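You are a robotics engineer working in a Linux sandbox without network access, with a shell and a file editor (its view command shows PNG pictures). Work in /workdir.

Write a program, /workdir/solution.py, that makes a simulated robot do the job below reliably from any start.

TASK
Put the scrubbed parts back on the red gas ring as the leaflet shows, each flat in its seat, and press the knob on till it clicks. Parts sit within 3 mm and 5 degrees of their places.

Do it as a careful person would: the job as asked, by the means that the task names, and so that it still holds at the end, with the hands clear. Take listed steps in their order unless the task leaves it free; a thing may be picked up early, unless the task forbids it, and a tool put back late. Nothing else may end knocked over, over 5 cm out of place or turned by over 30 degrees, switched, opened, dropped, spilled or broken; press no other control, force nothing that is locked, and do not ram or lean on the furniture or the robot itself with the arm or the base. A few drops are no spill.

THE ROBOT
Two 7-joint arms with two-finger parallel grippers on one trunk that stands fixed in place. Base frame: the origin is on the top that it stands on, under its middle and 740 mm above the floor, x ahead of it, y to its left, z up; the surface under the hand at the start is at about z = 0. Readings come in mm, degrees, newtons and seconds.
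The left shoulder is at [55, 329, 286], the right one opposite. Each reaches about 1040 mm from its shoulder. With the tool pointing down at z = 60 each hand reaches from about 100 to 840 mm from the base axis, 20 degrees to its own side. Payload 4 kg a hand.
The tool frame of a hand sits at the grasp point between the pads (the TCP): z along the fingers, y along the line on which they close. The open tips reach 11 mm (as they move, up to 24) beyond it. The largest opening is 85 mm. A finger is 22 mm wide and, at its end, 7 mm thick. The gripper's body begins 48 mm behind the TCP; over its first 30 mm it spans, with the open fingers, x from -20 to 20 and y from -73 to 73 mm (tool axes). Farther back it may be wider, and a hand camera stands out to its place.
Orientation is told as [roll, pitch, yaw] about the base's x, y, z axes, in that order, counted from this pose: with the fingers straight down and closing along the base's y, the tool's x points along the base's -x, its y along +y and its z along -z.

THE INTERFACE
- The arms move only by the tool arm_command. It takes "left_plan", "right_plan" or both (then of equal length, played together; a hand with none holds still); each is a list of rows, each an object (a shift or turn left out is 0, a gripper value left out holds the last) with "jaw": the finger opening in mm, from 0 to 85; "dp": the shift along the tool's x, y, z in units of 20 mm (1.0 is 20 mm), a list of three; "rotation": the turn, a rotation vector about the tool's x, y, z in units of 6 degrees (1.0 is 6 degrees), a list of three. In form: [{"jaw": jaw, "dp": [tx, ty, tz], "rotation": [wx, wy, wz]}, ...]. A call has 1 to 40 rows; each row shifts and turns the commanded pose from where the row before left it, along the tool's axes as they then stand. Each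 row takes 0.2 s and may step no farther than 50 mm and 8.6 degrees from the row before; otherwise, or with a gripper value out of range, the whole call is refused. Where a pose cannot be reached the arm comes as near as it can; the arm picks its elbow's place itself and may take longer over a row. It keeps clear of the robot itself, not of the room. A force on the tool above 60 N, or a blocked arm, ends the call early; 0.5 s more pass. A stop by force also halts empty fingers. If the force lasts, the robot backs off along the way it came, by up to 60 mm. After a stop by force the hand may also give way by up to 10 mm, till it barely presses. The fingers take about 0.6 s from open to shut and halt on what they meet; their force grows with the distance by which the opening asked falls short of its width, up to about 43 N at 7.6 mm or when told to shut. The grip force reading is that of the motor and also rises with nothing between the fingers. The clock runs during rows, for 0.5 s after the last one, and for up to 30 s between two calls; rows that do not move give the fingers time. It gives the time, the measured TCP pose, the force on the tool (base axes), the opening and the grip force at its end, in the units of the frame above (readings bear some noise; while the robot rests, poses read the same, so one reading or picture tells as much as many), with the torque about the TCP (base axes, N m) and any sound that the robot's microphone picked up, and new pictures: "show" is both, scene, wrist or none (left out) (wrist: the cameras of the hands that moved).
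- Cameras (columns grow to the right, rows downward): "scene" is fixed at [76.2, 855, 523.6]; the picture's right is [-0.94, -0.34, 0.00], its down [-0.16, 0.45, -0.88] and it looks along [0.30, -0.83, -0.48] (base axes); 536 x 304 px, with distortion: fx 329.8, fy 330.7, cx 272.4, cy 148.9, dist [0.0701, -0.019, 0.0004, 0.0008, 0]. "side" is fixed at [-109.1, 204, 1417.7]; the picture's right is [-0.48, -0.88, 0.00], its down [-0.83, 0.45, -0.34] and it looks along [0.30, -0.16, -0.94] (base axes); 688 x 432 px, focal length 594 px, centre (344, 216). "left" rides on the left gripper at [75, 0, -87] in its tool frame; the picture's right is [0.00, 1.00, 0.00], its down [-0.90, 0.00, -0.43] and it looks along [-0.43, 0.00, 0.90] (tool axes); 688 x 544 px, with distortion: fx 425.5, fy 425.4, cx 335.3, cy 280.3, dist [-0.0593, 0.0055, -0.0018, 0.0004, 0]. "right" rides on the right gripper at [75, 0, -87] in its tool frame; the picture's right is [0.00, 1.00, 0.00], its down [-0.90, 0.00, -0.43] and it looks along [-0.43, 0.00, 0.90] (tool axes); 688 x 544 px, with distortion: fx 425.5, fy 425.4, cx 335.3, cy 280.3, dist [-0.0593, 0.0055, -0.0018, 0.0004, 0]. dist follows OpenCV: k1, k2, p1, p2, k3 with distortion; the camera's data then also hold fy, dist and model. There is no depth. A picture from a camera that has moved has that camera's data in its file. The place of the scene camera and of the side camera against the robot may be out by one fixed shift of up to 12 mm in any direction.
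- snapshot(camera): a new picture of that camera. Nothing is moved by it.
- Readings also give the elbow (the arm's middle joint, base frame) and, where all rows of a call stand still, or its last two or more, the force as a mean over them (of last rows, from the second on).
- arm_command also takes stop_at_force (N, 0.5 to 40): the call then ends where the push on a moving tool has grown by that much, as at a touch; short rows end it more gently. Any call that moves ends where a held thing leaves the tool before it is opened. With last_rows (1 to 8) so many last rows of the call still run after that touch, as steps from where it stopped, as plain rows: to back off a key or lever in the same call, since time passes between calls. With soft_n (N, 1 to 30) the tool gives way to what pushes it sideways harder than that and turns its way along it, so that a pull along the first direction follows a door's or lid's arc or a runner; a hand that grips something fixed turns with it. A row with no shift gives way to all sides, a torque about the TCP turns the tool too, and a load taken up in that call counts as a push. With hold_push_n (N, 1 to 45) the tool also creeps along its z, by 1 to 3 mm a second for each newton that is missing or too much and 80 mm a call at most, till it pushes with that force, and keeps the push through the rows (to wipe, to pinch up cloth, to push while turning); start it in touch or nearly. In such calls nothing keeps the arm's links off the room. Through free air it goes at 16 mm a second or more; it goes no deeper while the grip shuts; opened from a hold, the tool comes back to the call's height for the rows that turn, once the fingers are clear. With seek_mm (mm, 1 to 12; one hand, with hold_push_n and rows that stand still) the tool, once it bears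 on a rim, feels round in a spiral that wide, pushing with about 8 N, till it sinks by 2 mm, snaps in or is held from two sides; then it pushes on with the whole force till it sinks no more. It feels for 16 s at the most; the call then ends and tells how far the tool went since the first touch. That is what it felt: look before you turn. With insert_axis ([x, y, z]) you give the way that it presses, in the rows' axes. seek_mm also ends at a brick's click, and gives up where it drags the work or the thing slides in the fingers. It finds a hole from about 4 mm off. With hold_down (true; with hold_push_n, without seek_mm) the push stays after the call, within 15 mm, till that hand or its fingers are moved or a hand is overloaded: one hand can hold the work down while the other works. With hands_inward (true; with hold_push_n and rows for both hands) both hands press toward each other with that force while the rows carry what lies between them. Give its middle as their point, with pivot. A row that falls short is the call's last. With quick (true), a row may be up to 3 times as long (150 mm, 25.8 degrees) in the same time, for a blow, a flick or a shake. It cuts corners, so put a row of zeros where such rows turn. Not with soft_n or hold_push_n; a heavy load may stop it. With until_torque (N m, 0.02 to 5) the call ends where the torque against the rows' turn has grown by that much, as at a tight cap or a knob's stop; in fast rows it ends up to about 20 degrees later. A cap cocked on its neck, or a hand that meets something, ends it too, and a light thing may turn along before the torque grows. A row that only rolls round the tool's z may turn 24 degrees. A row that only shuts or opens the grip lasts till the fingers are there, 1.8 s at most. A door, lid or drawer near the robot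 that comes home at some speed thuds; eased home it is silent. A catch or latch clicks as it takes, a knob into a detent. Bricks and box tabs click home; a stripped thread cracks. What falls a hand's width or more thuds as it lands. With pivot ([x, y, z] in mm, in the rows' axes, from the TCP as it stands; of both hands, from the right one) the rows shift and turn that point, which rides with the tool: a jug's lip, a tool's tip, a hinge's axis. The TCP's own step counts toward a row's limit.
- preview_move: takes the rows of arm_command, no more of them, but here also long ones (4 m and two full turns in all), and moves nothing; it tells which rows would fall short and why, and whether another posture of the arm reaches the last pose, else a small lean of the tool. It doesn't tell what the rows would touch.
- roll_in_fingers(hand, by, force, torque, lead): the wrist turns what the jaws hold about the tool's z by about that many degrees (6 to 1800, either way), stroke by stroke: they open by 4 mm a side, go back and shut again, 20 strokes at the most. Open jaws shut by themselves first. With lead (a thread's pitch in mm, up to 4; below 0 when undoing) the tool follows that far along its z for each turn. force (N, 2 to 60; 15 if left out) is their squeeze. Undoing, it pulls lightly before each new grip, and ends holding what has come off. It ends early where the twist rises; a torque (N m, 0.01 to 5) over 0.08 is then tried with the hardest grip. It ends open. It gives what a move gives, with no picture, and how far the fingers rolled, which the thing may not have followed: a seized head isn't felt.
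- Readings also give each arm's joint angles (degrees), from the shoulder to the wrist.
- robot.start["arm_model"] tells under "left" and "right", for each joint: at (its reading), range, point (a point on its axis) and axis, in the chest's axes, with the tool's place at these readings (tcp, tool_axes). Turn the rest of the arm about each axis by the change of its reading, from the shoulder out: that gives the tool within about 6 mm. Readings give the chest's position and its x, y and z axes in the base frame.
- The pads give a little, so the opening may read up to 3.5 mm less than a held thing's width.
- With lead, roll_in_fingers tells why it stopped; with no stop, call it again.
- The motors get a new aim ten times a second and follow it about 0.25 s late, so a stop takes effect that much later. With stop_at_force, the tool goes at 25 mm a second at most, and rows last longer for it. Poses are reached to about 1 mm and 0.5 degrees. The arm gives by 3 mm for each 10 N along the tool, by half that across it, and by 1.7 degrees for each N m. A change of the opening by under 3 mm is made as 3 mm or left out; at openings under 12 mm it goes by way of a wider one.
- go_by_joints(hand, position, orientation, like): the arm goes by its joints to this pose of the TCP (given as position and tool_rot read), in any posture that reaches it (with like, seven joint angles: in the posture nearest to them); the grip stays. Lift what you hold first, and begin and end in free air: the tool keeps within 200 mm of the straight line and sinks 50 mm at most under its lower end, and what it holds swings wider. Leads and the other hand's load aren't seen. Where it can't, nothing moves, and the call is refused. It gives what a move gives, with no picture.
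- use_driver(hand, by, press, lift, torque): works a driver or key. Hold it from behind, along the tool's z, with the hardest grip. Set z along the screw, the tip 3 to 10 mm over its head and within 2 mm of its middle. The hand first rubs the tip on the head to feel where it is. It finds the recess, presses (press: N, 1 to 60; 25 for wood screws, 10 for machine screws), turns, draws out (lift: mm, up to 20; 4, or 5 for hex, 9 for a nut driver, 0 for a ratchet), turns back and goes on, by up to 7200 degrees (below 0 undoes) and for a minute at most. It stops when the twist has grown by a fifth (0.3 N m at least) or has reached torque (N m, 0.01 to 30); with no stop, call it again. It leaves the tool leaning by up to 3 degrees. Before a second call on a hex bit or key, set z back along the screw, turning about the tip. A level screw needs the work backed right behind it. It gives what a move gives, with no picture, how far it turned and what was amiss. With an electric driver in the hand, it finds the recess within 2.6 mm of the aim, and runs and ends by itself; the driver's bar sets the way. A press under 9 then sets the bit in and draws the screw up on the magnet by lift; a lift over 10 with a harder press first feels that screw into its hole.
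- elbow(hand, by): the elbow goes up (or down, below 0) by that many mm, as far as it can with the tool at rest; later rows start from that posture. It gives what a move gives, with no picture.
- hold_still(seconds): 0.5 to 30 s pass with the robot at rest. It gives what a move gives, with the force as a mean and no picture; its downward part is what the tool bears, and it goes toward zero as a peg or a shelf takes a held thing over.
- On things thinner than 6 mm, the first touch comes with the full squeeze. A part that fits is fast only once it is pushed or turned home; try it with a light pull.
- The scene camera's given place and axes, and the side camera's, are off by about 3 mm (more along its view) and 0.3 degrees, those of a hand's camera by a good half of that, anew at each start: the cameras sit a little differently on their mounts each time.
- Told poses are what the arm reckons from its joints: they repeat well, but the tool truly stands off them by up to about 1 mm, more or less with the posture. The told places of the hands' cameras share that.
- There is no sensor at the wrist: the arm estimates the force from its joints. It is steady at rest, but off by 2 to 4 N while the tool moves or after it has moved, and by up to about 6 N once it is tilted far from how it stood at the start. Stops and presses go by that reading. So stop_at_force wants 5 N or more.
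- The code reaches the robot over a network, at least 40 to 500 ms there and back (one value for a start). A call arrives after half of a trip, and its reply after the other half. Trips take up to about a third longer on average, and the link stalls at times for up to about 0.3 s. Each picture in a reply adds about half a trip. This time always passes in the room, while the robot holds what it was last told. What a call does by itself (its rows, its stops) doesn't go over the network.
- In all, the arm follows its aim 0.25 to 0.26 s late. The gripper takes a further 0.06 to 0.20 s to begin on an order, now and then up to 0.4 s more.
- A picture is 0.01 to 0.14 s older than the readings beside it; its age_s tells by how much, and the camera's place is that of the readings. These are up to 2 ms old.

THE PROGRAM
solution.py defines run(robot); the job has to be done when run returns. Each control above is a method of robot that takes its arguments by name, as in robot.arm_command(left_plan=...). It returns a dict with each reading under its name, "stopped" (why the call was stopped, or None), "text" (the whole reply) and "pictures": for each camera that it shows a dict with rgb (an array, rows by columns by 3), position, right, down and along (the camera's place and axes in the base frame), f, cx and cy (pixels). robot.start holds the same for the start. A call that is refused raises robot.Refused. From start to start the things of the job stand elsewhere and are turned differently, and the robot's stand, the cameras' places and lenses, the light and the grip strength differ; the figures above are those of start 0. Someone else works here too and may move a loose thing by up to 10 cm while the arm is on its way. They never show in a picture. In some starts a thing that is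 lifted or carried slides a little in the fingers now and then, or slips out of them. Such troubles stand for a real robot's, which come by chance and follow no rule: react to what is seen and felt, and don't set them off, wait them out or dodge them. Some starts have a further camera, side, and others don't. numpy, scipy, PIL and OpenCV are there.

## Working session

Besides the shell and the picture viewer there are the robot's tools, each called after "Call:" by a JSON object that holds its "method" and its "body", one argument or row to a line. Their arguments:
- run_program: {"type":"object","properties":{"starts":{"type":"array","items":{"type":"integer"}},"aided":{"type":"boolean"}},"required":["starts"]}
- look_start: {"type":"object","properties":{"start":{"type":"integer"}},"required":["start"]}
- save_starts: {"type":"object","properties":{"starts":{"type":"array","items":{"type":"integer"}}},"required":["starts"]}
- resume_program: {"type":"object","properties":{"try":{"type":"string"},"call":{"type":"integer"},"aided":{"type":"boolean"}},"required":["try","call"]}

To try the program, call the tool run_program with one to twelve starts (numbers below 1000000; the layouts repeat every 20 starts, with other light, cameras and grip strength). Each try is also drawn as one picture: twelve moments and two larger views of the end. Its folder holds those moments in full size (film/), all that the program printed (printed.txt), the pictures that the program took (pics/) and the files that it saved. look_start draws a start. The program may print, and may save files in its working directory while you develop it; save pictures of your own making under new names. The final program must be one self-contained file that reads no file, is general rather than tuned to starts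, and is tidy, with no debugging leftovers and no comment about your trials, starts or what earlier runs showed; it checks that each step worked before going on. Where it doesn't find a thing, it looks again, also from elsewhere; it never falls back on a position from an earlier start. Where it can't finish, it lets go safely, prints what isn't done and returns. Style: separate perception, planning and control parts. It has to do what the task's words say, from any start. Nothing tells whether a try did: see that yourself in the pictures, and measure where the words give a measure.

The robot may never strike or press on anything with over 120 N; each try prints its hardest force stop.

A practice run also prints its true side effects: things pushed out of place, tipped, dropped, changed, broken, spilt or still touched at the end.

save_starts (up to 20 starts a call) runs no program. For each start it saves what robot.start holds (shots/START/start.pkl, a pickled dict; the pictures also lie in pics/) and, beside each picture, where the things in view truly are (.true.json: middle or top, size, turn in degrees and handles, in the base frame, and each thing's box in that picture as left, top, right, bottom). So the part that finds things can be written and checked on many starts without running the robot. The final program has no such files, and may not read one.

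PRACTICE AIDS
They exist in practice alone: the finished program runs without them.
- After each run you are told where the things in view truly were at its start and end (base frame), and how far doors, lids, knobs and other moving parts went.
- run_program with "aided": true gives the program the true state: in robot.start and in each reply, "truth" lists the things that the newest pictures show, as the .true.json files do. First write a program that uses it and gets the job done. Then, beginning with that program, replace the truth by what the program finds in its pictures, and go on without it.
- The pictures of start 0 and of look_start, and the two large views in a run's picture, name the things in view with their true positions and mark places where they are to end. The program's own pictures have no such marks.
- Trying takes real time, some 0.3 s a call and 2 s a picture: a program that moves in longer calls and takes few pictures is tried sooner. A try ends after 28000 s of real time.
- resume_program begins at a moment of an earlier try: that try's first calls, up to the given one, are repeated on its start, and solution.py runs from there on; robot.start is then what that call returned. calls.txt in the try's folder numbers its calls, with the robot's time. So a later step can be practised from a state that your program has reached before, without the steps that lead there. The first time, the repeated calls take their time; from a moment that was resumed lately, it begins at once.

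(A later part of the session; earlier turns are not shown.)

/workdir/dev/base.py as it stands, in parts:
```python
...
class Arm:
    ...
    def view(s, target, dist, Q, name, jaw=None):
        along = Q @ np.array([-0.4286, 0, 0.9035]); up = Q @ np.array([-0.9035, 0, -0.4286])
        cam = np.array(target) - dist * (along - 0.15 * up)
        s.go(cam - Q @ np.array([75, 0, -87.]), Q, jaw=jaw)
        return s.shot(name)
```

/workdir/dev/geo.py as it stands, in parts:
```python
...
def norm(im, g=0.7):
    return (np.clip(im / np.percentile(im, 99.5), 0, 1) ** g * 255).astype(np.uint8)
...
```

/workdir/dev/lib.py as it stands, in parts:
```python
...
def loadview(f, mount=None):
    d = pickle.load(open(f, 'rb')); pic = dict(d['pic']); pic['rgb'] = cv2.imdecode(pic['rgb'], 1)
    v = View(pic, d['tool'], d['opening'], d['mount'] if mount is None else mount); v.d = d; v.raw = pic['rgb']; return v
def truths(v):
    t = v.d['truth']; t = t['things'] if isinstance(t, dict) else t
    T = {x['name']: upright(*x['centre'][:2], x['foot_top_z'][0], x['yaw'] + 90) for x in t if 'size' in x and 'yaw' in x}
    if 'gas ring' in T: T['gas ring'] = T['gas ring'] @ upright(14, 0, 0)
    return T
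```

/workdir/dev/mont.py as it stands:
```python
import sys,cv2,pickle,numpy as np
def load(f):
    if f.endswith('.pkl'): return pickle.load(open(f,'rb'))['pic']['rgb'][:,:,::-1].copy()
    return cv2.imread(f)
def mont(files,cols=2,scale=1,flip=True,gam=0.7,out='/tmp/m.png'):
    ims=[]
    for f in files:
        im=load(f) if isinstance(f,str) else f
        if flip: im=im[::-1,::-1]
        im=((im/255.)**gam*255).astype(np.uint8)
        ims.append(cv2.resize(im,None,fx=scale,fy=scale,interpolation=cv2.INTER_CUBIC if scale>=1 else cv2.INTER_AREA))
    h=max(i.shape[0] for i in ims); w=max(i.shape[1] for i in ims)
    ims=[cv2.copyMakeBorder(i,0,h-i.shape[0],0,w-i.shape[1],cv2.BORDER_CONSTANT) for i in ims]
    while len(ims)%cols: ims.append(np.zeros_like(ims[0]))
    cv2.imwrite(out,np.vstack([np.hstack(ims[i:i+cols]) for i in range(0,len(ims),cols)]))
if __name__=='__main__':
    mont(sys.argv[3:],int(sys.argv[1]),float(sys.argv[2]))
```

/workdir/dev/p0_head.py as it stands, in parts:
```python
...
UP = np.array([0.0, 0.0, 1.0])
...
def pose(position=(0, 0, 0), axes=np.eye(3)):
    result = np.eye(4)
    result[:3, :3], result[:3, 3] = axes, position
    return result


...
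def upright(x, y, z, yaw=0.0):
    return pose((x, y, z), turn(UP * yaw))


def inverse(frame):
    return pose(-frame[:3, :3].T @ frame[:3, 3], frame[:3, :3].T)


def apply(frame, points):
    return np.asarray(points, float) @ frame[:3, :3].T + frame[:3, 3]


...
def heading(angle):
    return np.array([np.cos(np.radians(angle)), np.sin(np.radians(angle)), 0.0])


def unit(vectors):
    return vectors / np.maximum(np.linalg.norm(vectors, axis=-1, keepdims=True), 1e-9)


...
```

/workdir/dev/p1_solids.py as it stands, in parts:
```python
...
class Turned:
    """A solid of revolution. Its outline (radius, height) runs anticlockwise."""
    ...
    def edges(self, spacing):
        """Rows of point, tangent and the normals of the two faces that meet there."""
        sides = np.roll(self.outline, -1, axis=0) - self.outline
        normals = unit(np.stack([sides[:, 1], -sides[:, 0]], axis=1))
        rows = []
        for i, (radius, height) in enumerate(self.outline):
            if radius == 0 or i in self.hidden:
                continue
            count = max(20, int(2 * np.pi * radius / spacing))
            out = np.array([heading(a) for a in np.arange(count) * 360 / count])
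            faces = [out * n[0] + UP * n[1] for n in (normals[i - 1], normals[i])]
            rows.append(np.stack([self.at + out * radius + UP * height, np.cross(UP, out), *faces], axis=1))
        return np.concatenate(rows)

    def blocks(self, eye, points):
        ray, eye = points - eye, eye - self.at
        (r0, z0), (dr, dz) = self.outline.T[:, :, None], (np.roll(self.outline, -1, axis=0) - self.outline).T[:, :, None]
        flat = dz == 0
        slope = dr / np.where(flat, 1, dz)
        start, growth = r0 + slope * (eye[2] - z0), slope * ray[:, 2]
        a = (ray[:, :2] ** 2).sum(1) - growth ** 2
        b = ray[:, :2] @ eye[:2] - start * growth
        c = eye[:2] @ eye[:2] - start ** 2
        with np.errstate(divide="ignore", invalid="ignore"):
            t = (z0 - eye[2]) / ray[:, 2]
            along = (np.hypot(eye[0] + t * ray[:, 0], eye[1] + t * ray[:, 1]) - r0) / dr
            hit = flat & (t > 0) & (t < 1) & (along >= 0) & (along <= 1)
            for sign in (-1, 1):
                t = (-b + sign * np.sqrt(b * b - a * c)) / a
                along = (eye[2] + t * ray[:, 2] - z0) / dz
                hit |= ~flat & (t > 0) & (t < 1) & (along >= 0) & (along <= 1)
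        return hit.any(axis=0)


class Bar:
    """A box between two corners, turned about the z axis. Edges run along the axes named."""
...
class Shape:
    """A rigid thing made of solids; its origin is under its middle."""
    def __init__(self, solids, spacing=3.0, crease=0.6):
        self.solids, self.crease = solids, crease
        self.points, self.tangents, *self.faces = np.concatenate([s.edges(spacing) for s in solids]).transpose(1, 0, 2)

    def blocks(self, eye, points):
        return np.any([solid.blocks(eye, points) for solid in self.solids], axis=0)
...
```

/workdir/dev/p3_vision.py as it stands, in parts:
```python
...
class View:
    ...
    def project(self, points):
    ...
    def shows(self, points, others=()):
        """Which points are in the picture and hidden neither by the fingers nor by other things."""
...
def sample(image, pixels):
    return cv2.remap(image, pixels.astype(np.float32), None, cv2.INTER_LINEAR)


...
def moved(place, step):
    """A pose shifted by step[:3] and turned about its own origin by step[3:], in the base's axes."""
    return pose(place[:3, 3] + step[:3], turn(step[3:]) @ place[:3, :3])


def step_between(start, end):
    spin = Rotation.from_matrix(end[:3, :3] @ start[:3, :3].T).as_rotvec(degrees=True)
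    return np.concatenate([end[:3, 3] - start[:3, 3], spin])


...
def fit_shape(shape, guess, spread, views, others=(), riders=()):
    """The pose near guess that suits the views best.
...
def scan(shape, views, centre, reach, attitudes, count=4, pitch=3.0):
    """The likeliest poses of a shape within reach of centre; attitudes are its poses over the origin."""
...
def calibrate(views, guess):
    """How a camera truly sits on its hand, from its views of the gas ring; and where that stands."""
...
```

View /tmp/m.png

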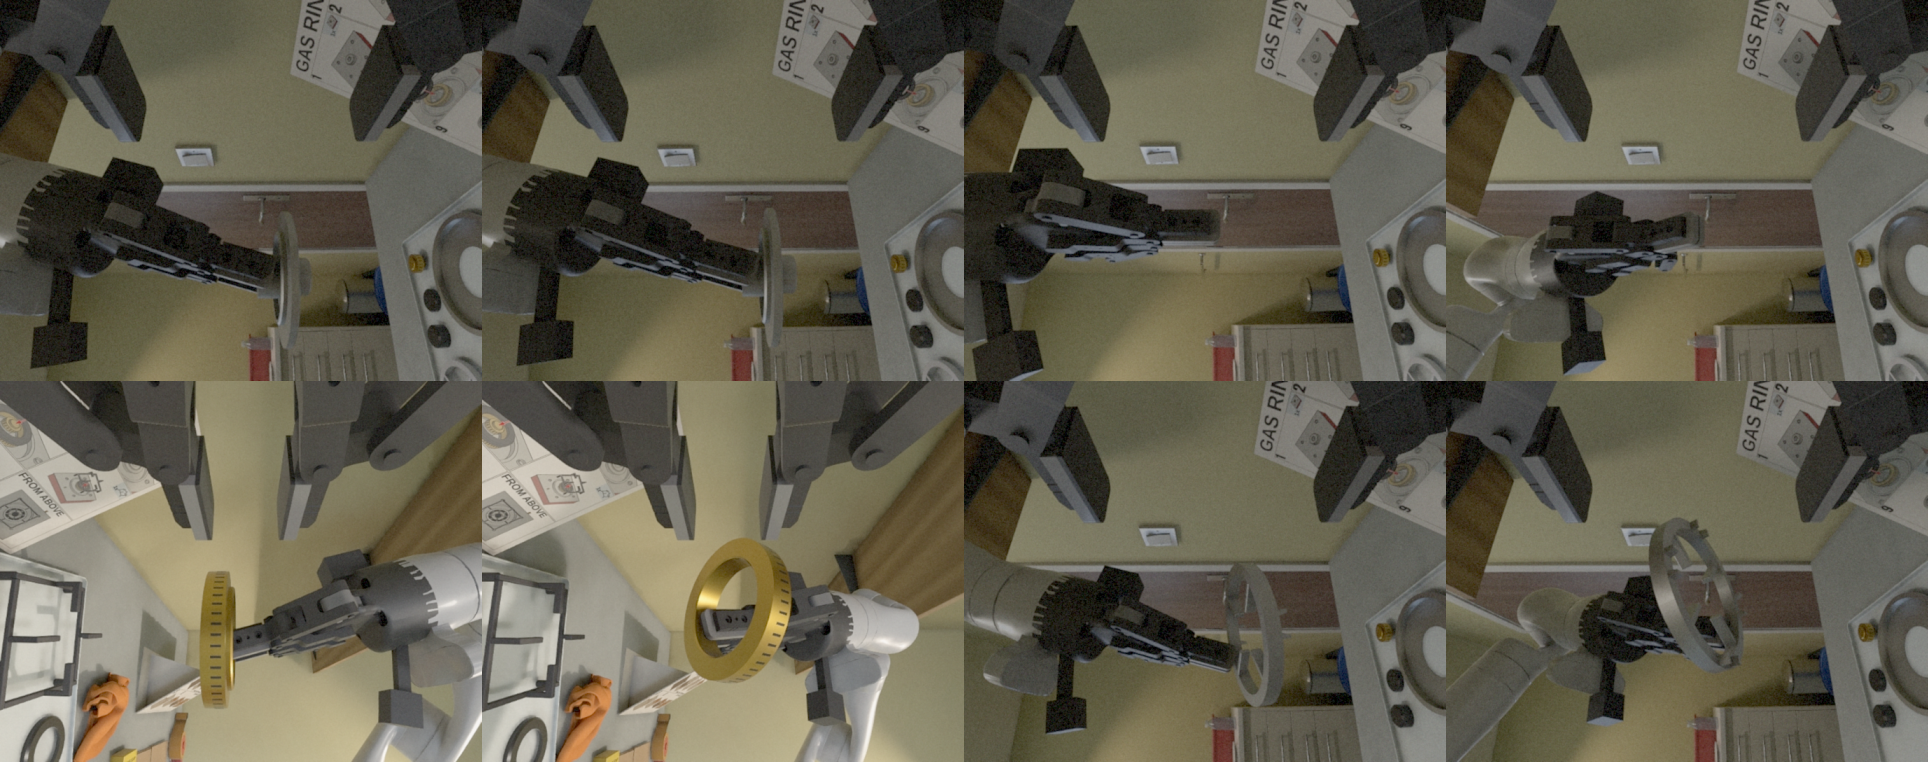

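```bash
cd /workdir/dev; python3 - <<'E'
s=open('p1_solids.py').read()
s=s.replace('''    def blocks(self, eye, points):
        ray, eye = points - eye, eye - self.at
''','''    def skin(self, spacing):
        rings = []
        for start, end in zip(self.outline, np.roll(self.outline, -1, axis=0)):
            for radius, height in np.linspace(start, end, 1 + int(np.linalg.norm(end - start) / spacing), endpoint=False):
                count = 1 + int(2 * np.pi * radius / spacing)
                rings.append(self.at + heading(np.arange(count) * 360 / count) * radius + UP * height)
        return np.concatenate(rings)

    def blocks(self, eye, points):
        ray, eye = points - eye, eye - self.at
''')
s=s.replace("out = np.array([heading(a) for a in np.arange(count) * 360 / count])","out = heading(np.arange(count) * 360 / count)")
s=s.replace('''    def blocks(self, eye, points):
        ray, eye = (points - eye) @ self.axes + 1e-9, eye @ self.axes
''','''    def skin(self, spacing):
        x, y = np.meshgrid(*(np.linspace(a, b, 2 + int((b - a) / spacing)) for a, b in zip(self.low[:2], self.high[:2])))
        return np.column_stack([x.ravel(), y.ravel(), np.full(x.size, self.high[2])]) @ self.axes.T

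    def blocks(self, eye, points):
        ray, eye = (points - eye) @ self.axes + 1e-9, eye @ self.axes
''')
s=s.replace('''for s in solids]).transpose(1, 0, 2)
''','''for s in solids]).transpose(1, 0, 2)
        self.skin = np.concatenate([solid.skin(5.0) for solid in solids])
''')
open('p1_solids.py','w').write(s)
s=open('p0_head.py').read()
s=s.replace("    return np.array([np.cos(np.radians(angle)), np.sin(np.radians(angle)), 0.0])","    return np.stack([np.cos(np.radians(angle)), np.sin(np.radians(angle)), np.zeros_like(angle)], axis=-1)")
open('p0_head.py','w').write(s)
E
cat > p2_models.py <<'E'

# ----------------------------------------------------------------------------------------------
# What the things look like and where they belong (gas ring axes: x to its back, z up)
# ----------------------------------------------------------------------------------------------

QUARTERS = (0, 90, 180, 270)
CORNERS = [(x, y) for x in (-78, 78) for y in (-78, 78)]
TRAY_FLOOR = 4.0
PLATE = 62.0
SPINDLE = (-130.0, 0.0)


def on_plate(outline, **options):
    return Turned([(radius, PLATE + height) for radius, height in outline], **options)


GAS_RING = Shape([
    Bar((-163, -126.5, 0), (119.6, 126.5, PLATE - 1.3), along=""),
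    Bar((-163, -126.5, PLATE - 1.3), (119.6, 126.5, PLATE - 0.3), along="xy"),
    on_plate([(14, 0), (34, 0), (34, 15), (31, 18), (15.2, 18), (14, 15.8)], hidden=(0, 1)),
    on_plate([(0, 0), (3.9, 0), (3.9, 11.8), (2.7, 13), (0, 13)], at=SPINDLE),
    *[on_plate([(7.1, 0), (10.5, 0), (10.5, 5), (8.3, 5), (7.1, 2.7)], at=c, hidden=(0,)) for c in CORNERS],
], crease=0.8)

TRAY = Shape([
    *[Bar((-168, 131, 0), (168, 135, 18), yaw, "x") for yaw in (0, 180)],
    *[Bar((176, -123, 0), (180, 123, 18), yaw, "y") for yaw in (0, 180)],
    *[Bar((165, side * 120, 0), (180, side * 135, 18), yaw, "") for yaw in (0, 180) for side in (-1, 1)],
], spacing=8)


@dataclass(frozen=True)
class Grip:
    spots: tuple       # from the part's middle to the grip's: (away from the camera, along the closing line)
    width: float
    floor: float       # the fingertips stay above this height on the part
    step: float = 5.0  # the tool may be turned on the part in steps of this many degrees


def by_wall(radius, width, floor):
    return Grip(((0, -radius), (0, radius)), width, floor)


def by_middle(width, floor):
    return Grip(((0, 0),), width, floor)


@dataclass(frozen=True)
class Kind:
    name: str
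    shape: Shape
    colour: str
    seat: tuple           # where its origin belongs on the gas ring
    entry: float          # how far above its seat it first meets what guides it
    grip: Grip
    square: bool = False  # it fits four ways round, not any way

    @property
    def radius(self):
        return np.linalg.norm(self.shape.skin[:, :2], axis=1).max()

    @property
    def height(self):
        return self.shape.skin[:, 2].max()


DISH = Kind("drip dish", Shape([
    Turned([(34.9, 0), (80, 0), (80, 12), (84, 12), (84, 14), (76, 14), (76, 1.4), (34.9, 1.4)], hidden=(1, 2, 6))], spacing=4),
    "steel", (0, 0, PLATE), 18, by_wall(79.6, 8.5, 4.0))
BASE = Kind("burner base", Shape([
    Turned([(0, 0), (13, 0), (13, 13), (46, 13), (46, 19), (32, 19), (32, 21), (31, 22), (30, 22), (30, 19),
            (15, 19), (15, 36), (9.5, 36), (8, 34.5), (8, 26), (0, 26)], hidden=(2, 5, 9, 10, 14))]),
    "steel", (0, 0, PLATE + 5), 13, by_middle(30, 23.5))
LARGE_CROWN = Kind("large crown", Shape([
    Turned([(33, 0), (47, 0), (47, 14), (35.5, 14), (35.5, 17), (34.5, 18), (33, 18)], hidden=(3,))]),
    "brass", (0, 0, PLATE + 24), 3.5, by_wall(39, 16, 5.0))
COVER = Kind("cover ring", Shape([
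    Turned([(36.5, 0), (48.8, 0), (48.8, 7.5), (46, 10), (32, 10), (32, 4), (36.5, 4)], hidden=(6,))], crease=0.3),
    "black", (0, 0, PLATE + 38), 4, by_wall(39.5, 19, 1.5))
SMALL_CROWN = Kind("small crown", Shape([
    Turned([(0, 0), (7.3, 0), (7.3, 9.5), (16.9, 9.5), (16.9, 21.3), (10.6, 21.3), (10.6, 23.7), (9.3, 25), (0, 25)],
           hidden=(2, 5))], spacing=2),
    "brass", (0, 0, PLATE + 31.5), 9.5, by_middle(34, 10.5))
CAP = Kind("burner cap", Shape([
    Turned([(12, 0), (19.4, 0), (19.4, 7.5), (17.5, 10), (0, 10), (0, 4), (12, 4)], hidden=(6,))], spacing=2, crease=0.3),
    "black", (0, 0, PLATE + 53), 4, by_middle(39, 1.5))
SUPPORT = Kind("pan support", Shape([
    *[Bar((74.3, -75, 31.2), (81.7, 75, 37), yaw, "y") for yaw in QUARTERS],
    *[Bar((36.3, -3.7, 65.5), (81.3, 3.7, 75.7), yaw, "xy") for yaw in QUARTERS],
    *[Bar((75, -3.7, 37), (81.3, 3.7, 66), yaw, "z") for yaw in QUARTERS],
    *[Turned([(0, 1.5), (5.7, 1.5), (5.7, 34), (0, 34)], at=c, hidden=(2,)) for c in CORNERS]], spacing=4, crease=0.1),
    "black", (0, 0, PLATE), 5, Grip(((47, 0),), 7.5, 56.0, step=90), square=True)
TRIVET = Kind("pot trivet", Shape([
    Turned([(44.9, 6), (53, 6), (53, 16), (44.9, 16)]),
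    *[Bar((20, -1.5, 8), (45, 1.5, 16), yaw + 45, "x") for yaw in QUARTERS]], spacing=2.5),
    "steel", (0, 0, PLATE + 70), 6, by_wall(48.3, 9, 6.5), square=True)
KNOB = Kind("control knob", Shape([
    Turned([(0, 0), (17.8, 0), (17.8, 17.5), (15.5, 20), (0, 20)])], spacing=2, crease=0.3),
    "black", (*SPINDLE, PLATE + 2), 11, by_middle(36, 5.0))

LEAFLET_ORDER = (DISH, BASE, LARGE_CROWN, COVER, SMALL_CROWN, CAP, SUPPORT, TRIVET, KNOB)

CAMERA_IN_TOOL = pose((75, 0, -87), np.array([(0, 1, 0), (-0.9035, 0, -0.4286), (-0.4286, 0, 0.9035)]).T)
HOUSINGS = [Bar((20, -24, -130), (100, 24, -80)), Bar((-65, -45, -130), (45, 45, -72))]
PAD_HALF_WIDTH = 11.0
WRIST_TO_TCP = 310.0


def fingertip(opening):
    """How far the fingertips reach beyond the TCP; they swing on links."""
    return np.sqrt(57.5 ** 2 - (opening / 2 - 5.5) ** 2) - 33.2


def gripper_bars(opening):
    """Pads, fingers, links and body of the gripper, in the tool's axes."""
    half, tip = opening / 2, fingertip(opening)
    bars = [Bar((-20, -73, -80), (20, 73, -48))]
    for side in (-1, 1):
        bars += [Bar((-PAD_HALF_WIDTH, side * half, tip - 38), (PAD_HALF_WIDTH, side * (half + 7.5), tip)),
                 Bar((-8, side * (half + 7), tip - 40), (8, side * (half + 12), tip - 10)),
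                 Bar((-14, side * (half + 2), tip - 62), (14, side * (half + 29), tip - 32)),
                 Bar((-14, side * (half + 20), tip - 75), (14, side * (half + 45), tip - 46))]
    return bars
E
cat > t8.py <<'E'
from lib import *
def tint(view,shape,place):
    eye=view.camera[:3,3]; le=apply(inverse(place),eye); P=shape.skin
    P=P[~shape.blocks(le,P+0.5*unit(le-P))]; P=apply(place,P); P=P[view.shows(P)]
    if len(P)<5: return None
    c=np.median(sample(view.rgb,view.project(P)[None])[0],axis=0)
    bg=np.median(view.rgb[:330].reshape(-1,3),axis=0); c=c/bg
    return np.array([(c[0]-c[2])/(c[0]+c[2]),c.mean()])
for s in (0,9,12):
  for name,first in (('right',1),('left',8)):
    vs=[loadview(f'../runs/006_start{s}/v{i:03d}.pkl') for i in range(first,first+7)]
    T={}
    for v in vs: T.update(truths(v))
    mount,ring,n=calibrate(vs[:5],T['gas ring'])
    print(s,name,n,'mount',step_between(np.eye(4),mount),'ring err',step_between(T['gas ring'],ring))
    sv=[loadview(f'../runs/006_start{s}/v{i:03d}.pkl',mount) for i in range(first+5,first+7)]
    c=apply(ring,(-15,320*(1 if name=='left' else -1),0))
    t=time.time(); cands=scan(TRAY,sv,c,80,[upright(0,0,-2,y) for y in np.arange(-24,25,3)],pitch=4.0,count=2); t=time.time()-t
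    fits=[fit_shape(TRAY,c_,(3,3,2,0,0,2),sv) for c_ in cands]
    print('    tray',round(t,2),[round(float(f.score),2) for f in fits],step_between(T['burner tray' if name=='left' else 'trivet tray'],fits[0].place))
    for k in LEAFLET_ORDER:
        if k.name not in T or np.linalg.norm(T[k.name][:2,3]-c[:2])>200: continue
        b=fit_shape(k.shape,T[k.name],(3,3,1,.3,.3,3 if k.square else 0),sv)
        print('   ',k.name.ljust(13),round(b.score,2),step_between(T[k.name],b.place),[tint(v,k.shape,b.place) for v in sv])
E
python3 t8.py
```

```text
0 right 5 mount [ 0.37  0.98 -0.7   0.1   0.2   0.01] ring err [-1.06  0.54 -0.25  0.02  0.06  0.08]
    tray 0.4 [0.55, 0.38] [-1.27  0.8  -4.39 -0.    0.   -0.01]
    large crown   0.61 [-0.4   0.48 -0.33 -0.01  0.2   0.  ] [array([0.61, 0.76], dtype=float32), array([0.57, 0.82], dtype=float32)]
    cover ring    0.75 [-0.13  0.47  0.16  0.13  0.2  -0.  ] [array([0.02, 0.78], dtype=float32), array([-0.01,  0.46], dtype=float32)]
    pan support   0.85 [-0.88  1.43 -0.44 -0.08  0.    0.04] [array([0.03, 0.3 ], dtype=float32), array([0.05, 0.3 ], dtype=float32)]
0 left 5 mount [-0.06  1.11  3.62  0.08 -0.1   0.3 ] ring err [ 0.95 -0.87  0.14 -0.03 -0.08 -0.21]
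    tray 0.4 [0.48, 0.32] [ 0.45  4.01 -3.62  0.   -0.   -0.15]
    drip dish     0.77 [ 0.76  0.28 -0.26  0.01 -0.11 -0.  ] [array([0.07, 0.8 ], dtype=float32), array([0.1, 0.7], dtype=float32)]
    burner base   0.66 [ 1.3   1.42 -0.83  0.01  0.21  0.  ] [array([0.03, 1.01], dtype=float32), array([0.02, 1.46], dtype=float32)]
    small crown   0.67 [ 1.16 -0.17 -0.05  0.03 -0.05 -0.  ] [array([0.57, 0.72], dtype=float32), array([0.56, 0.59], dtype=float32)]
    burner cap    0.79 [ 1.57  0.57  0.02 -0.01 -0.   -0.  ] [array([0.03, 0.41], dtype=float32), array([0.02, 0.33], dtype=float32)]
    pot trivet    0.8 [ 1.28  1.35 -0.45  0.15 -0.02 -0.11] [array([-0.01,  1.62], dtype=float32), array([-0.02,  1.72], dtype=float32)]
    control knob  0.8 [ 1.61  0.54 -0.31 -0.05 -0.08 -0.  ] [array([0.01, 0.59], dtype=float32), array([0.  , 0.47], dtype=float32)]
9 right 5 mount [ 0.56  0.78 -3.64  0.02  0.08  0.11] ring err [ 0.23  0.93 -0.31  0.16 -0.03  0.1 ]
    tray 0.43 [0.56, 0.41] [ 1.03 -2.33 -3.05 -0.   -0.    0.43]
    large crown   0.68 [ 0.86  0.66 -0.9  -0.01  0.09 -0.  ] [array([0.5 , 0.83], dtype=float32), array([0.49, 0.88], dtype=float32)]
    cover ring    0.8 [ 0.82  0.61 -0.54  0.08  0.05  0.  ] [array([-0.  ,  1.01], dtype=float32), array([0.01, 0.62], dtype=float32)]
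    pan support   0.86 [ 0.95  1.04 -0.27  0.17 -0.15  0.39] [array([0. , 0.4], dtype=float32), array([0.02, 0.38], dtype=float32)]
9 left 5 mount [ 0.93  0.02 -1.9   0.11 -0.05  0.07] ring err [-0.03  0.98 -0.2  -0.02 -0.06  0.02]
    tray 0.39 [0.51, 0.39] [-0.96  2.67 -0.02  0.   -0.    0.22]
    drip dish     0.81 [ 0.52  0.43  0.42 -0.    0.03 -0.  ] [array([0.07, 0.77], dtype=float32), array([0.11, 0.68], dtype=float32)]
    burner base   0.71 [-0.23  0.23  0.23 -0.05  0.08  0.  ] [array([0.03, 1.03], dtype=float32), array([0.01, 1.44], dtype=float32)]
    small crown   0.76 [ 0.29  0.69  0.72 -0.02 -0.06  0.  ] [array([0.6 , 0.65], dtype=float32), array([0.58, 0.58], dtype=float32)]
    burner cap    0.81 [ 0.56  0.01  0.68  0.01 -0.01  0.  ] [array([0.03, 0.34], dtype=float32), array([0.01, 0.31], dtype=float32)]
    pot trivet    0.81 [ 0.5   0.74 -0.04  0.04 -0.09  0.13] [array([-0.02,  1.63], dtype=float32), array([-0.02,  1.49], dtype=float32)]
    control knob  0.82 [ 0.55  0.67  0.33 -0.05 -0.08  0.  ] [array([0.01, 0.45], dtype=float32), array([0.  , 0.41], dtype=float32)]
12 right 5 mount [-0.42  1.02 -0.14 -0.08  0.08  0.14] ring err [ 1.1   0.67 -0.31  0.08 -0.18  0.26]
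    tray 0.37 [0.51, 0.35] [ 1.02 -0.47 -4.94 -0.   -0.   -0.27]
    large crown   0.66 [ 1.01 -0.9  -2.26 -0.04  0.11  0.  ] [array([0.48, 0.66], dtype=float32), array([0.5 , 0.73], dtype=float32)]
    cover ring    0.75 [ 1.27 -0.56 -1.27 -0.13  0.09  0.  ] [array([0.01, 1.04], dtype=float32), array([-0.  ,  0.63], dtype=float32)]
    pan support   0.88 [ 1.33 -0.17 -0.63 -0.15 -0.22 -0.23] [array([0.01, 0.45], dtype=float32), array([0.02, 0.4 ], dtype=float32)]
12 left 5 mount [ 1.54  0.6  -2.23 -0.04 -0.06 -0.05] ring err [ 0.76 -0.59 -0.13 -0.07 -0.06  0.29]
    tray 0.42 [0.46, 0.29] [-2.61  0.4  -2.69  0.   -0.    0.39]
    drip dish     0.65 [ 0.91  0.28 -1.62 -0.04 -0.55 -0.  ] [array([0.03, 0.87], dtype=float32), array([0.1 , 0.74], dtype=float32)]
    burner base   0.6 [0.14 0.09 0.26 0.05 0.18 0.  ] [array([0.03, 1.1 ], dtype=float32), array([0.02, 1.54], dtype=float32)]
    small crown   0.59 [ 0.89  0.56 -3.07  0.04 -0.06 -0.  ] [array([0.56, 0.67], dtype=float32), array([0.6 , 0.57], dtype=float32)]
    burner cap    0.7 [ 0.66  1.57 -2.56 -0.01  0.02 -0.  ] [array([0.01, 0.38], dtype=float32), array([0.04, 0.3 ], dtype=float32)]
    pot trivet    0.71 [ 0.11  0.86 -2.64  0.5   0.37  0.39] [array([-0.02,  1.59], dtype=float32), array([-0.01,  1.65], dtype=float32)]
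    control knob  0.69 [ 0.28  0.68 -2.15 -0.1  -0.03 -0.  ] [array([0.  , 0.54], dtype=float32), array([0.03, 0.44], dtype=float32)]
```

```bash
cd /workdir/dev; cat > t9.py <<'E'
from lib import *
M={(9,'right'):[ 0.65,0.82,-3.88,-0.05,-0.05,0.08],(9,'left'):[0.12,0.02,-2.14,0.13,0.05,0.02]}
ims=[]
for i,name,tray in ((6,'right','trivet tray'),(13,'left','burner tray')):
    v=loadview(f'../runs/006_start9/v{i:03d}.pkl',moved(np.eye(4),np.array(M[9,name]))); T=truths(v)[tray]
    h=14 if name=='right' else 18
    xs=np.arange(-200,200,.5); ys=np.arange(-155,155,.5); X,Y=np.meshgrid(xs,ys)
    im=sample(v.rgb,v.project(apply(T,np.dstack([X,Y,np.full(X.shape,h)]))))
    im=(np.clip(im/np.percentile(im,99),0,1)*255).astype(np.uint8)[:,:,::-1].copy()
    for x in(-180,180):
        for y in np.arange(-130,131,10): cv2.circle(im,(int((x+200)*2),int((y+155)*2)),1,(0,0,255),-1)
    for y in(-135,135):
        for x in np.arange(-180,181,10): cv2.circle(im,(int((x+200)*2),int((y+155)*2)),1,(0,0,255),-1)
    ims.append(im)
mont(ims,2,1.2,False,1)
E
python3 t9.py
```

```text
(no output)
```

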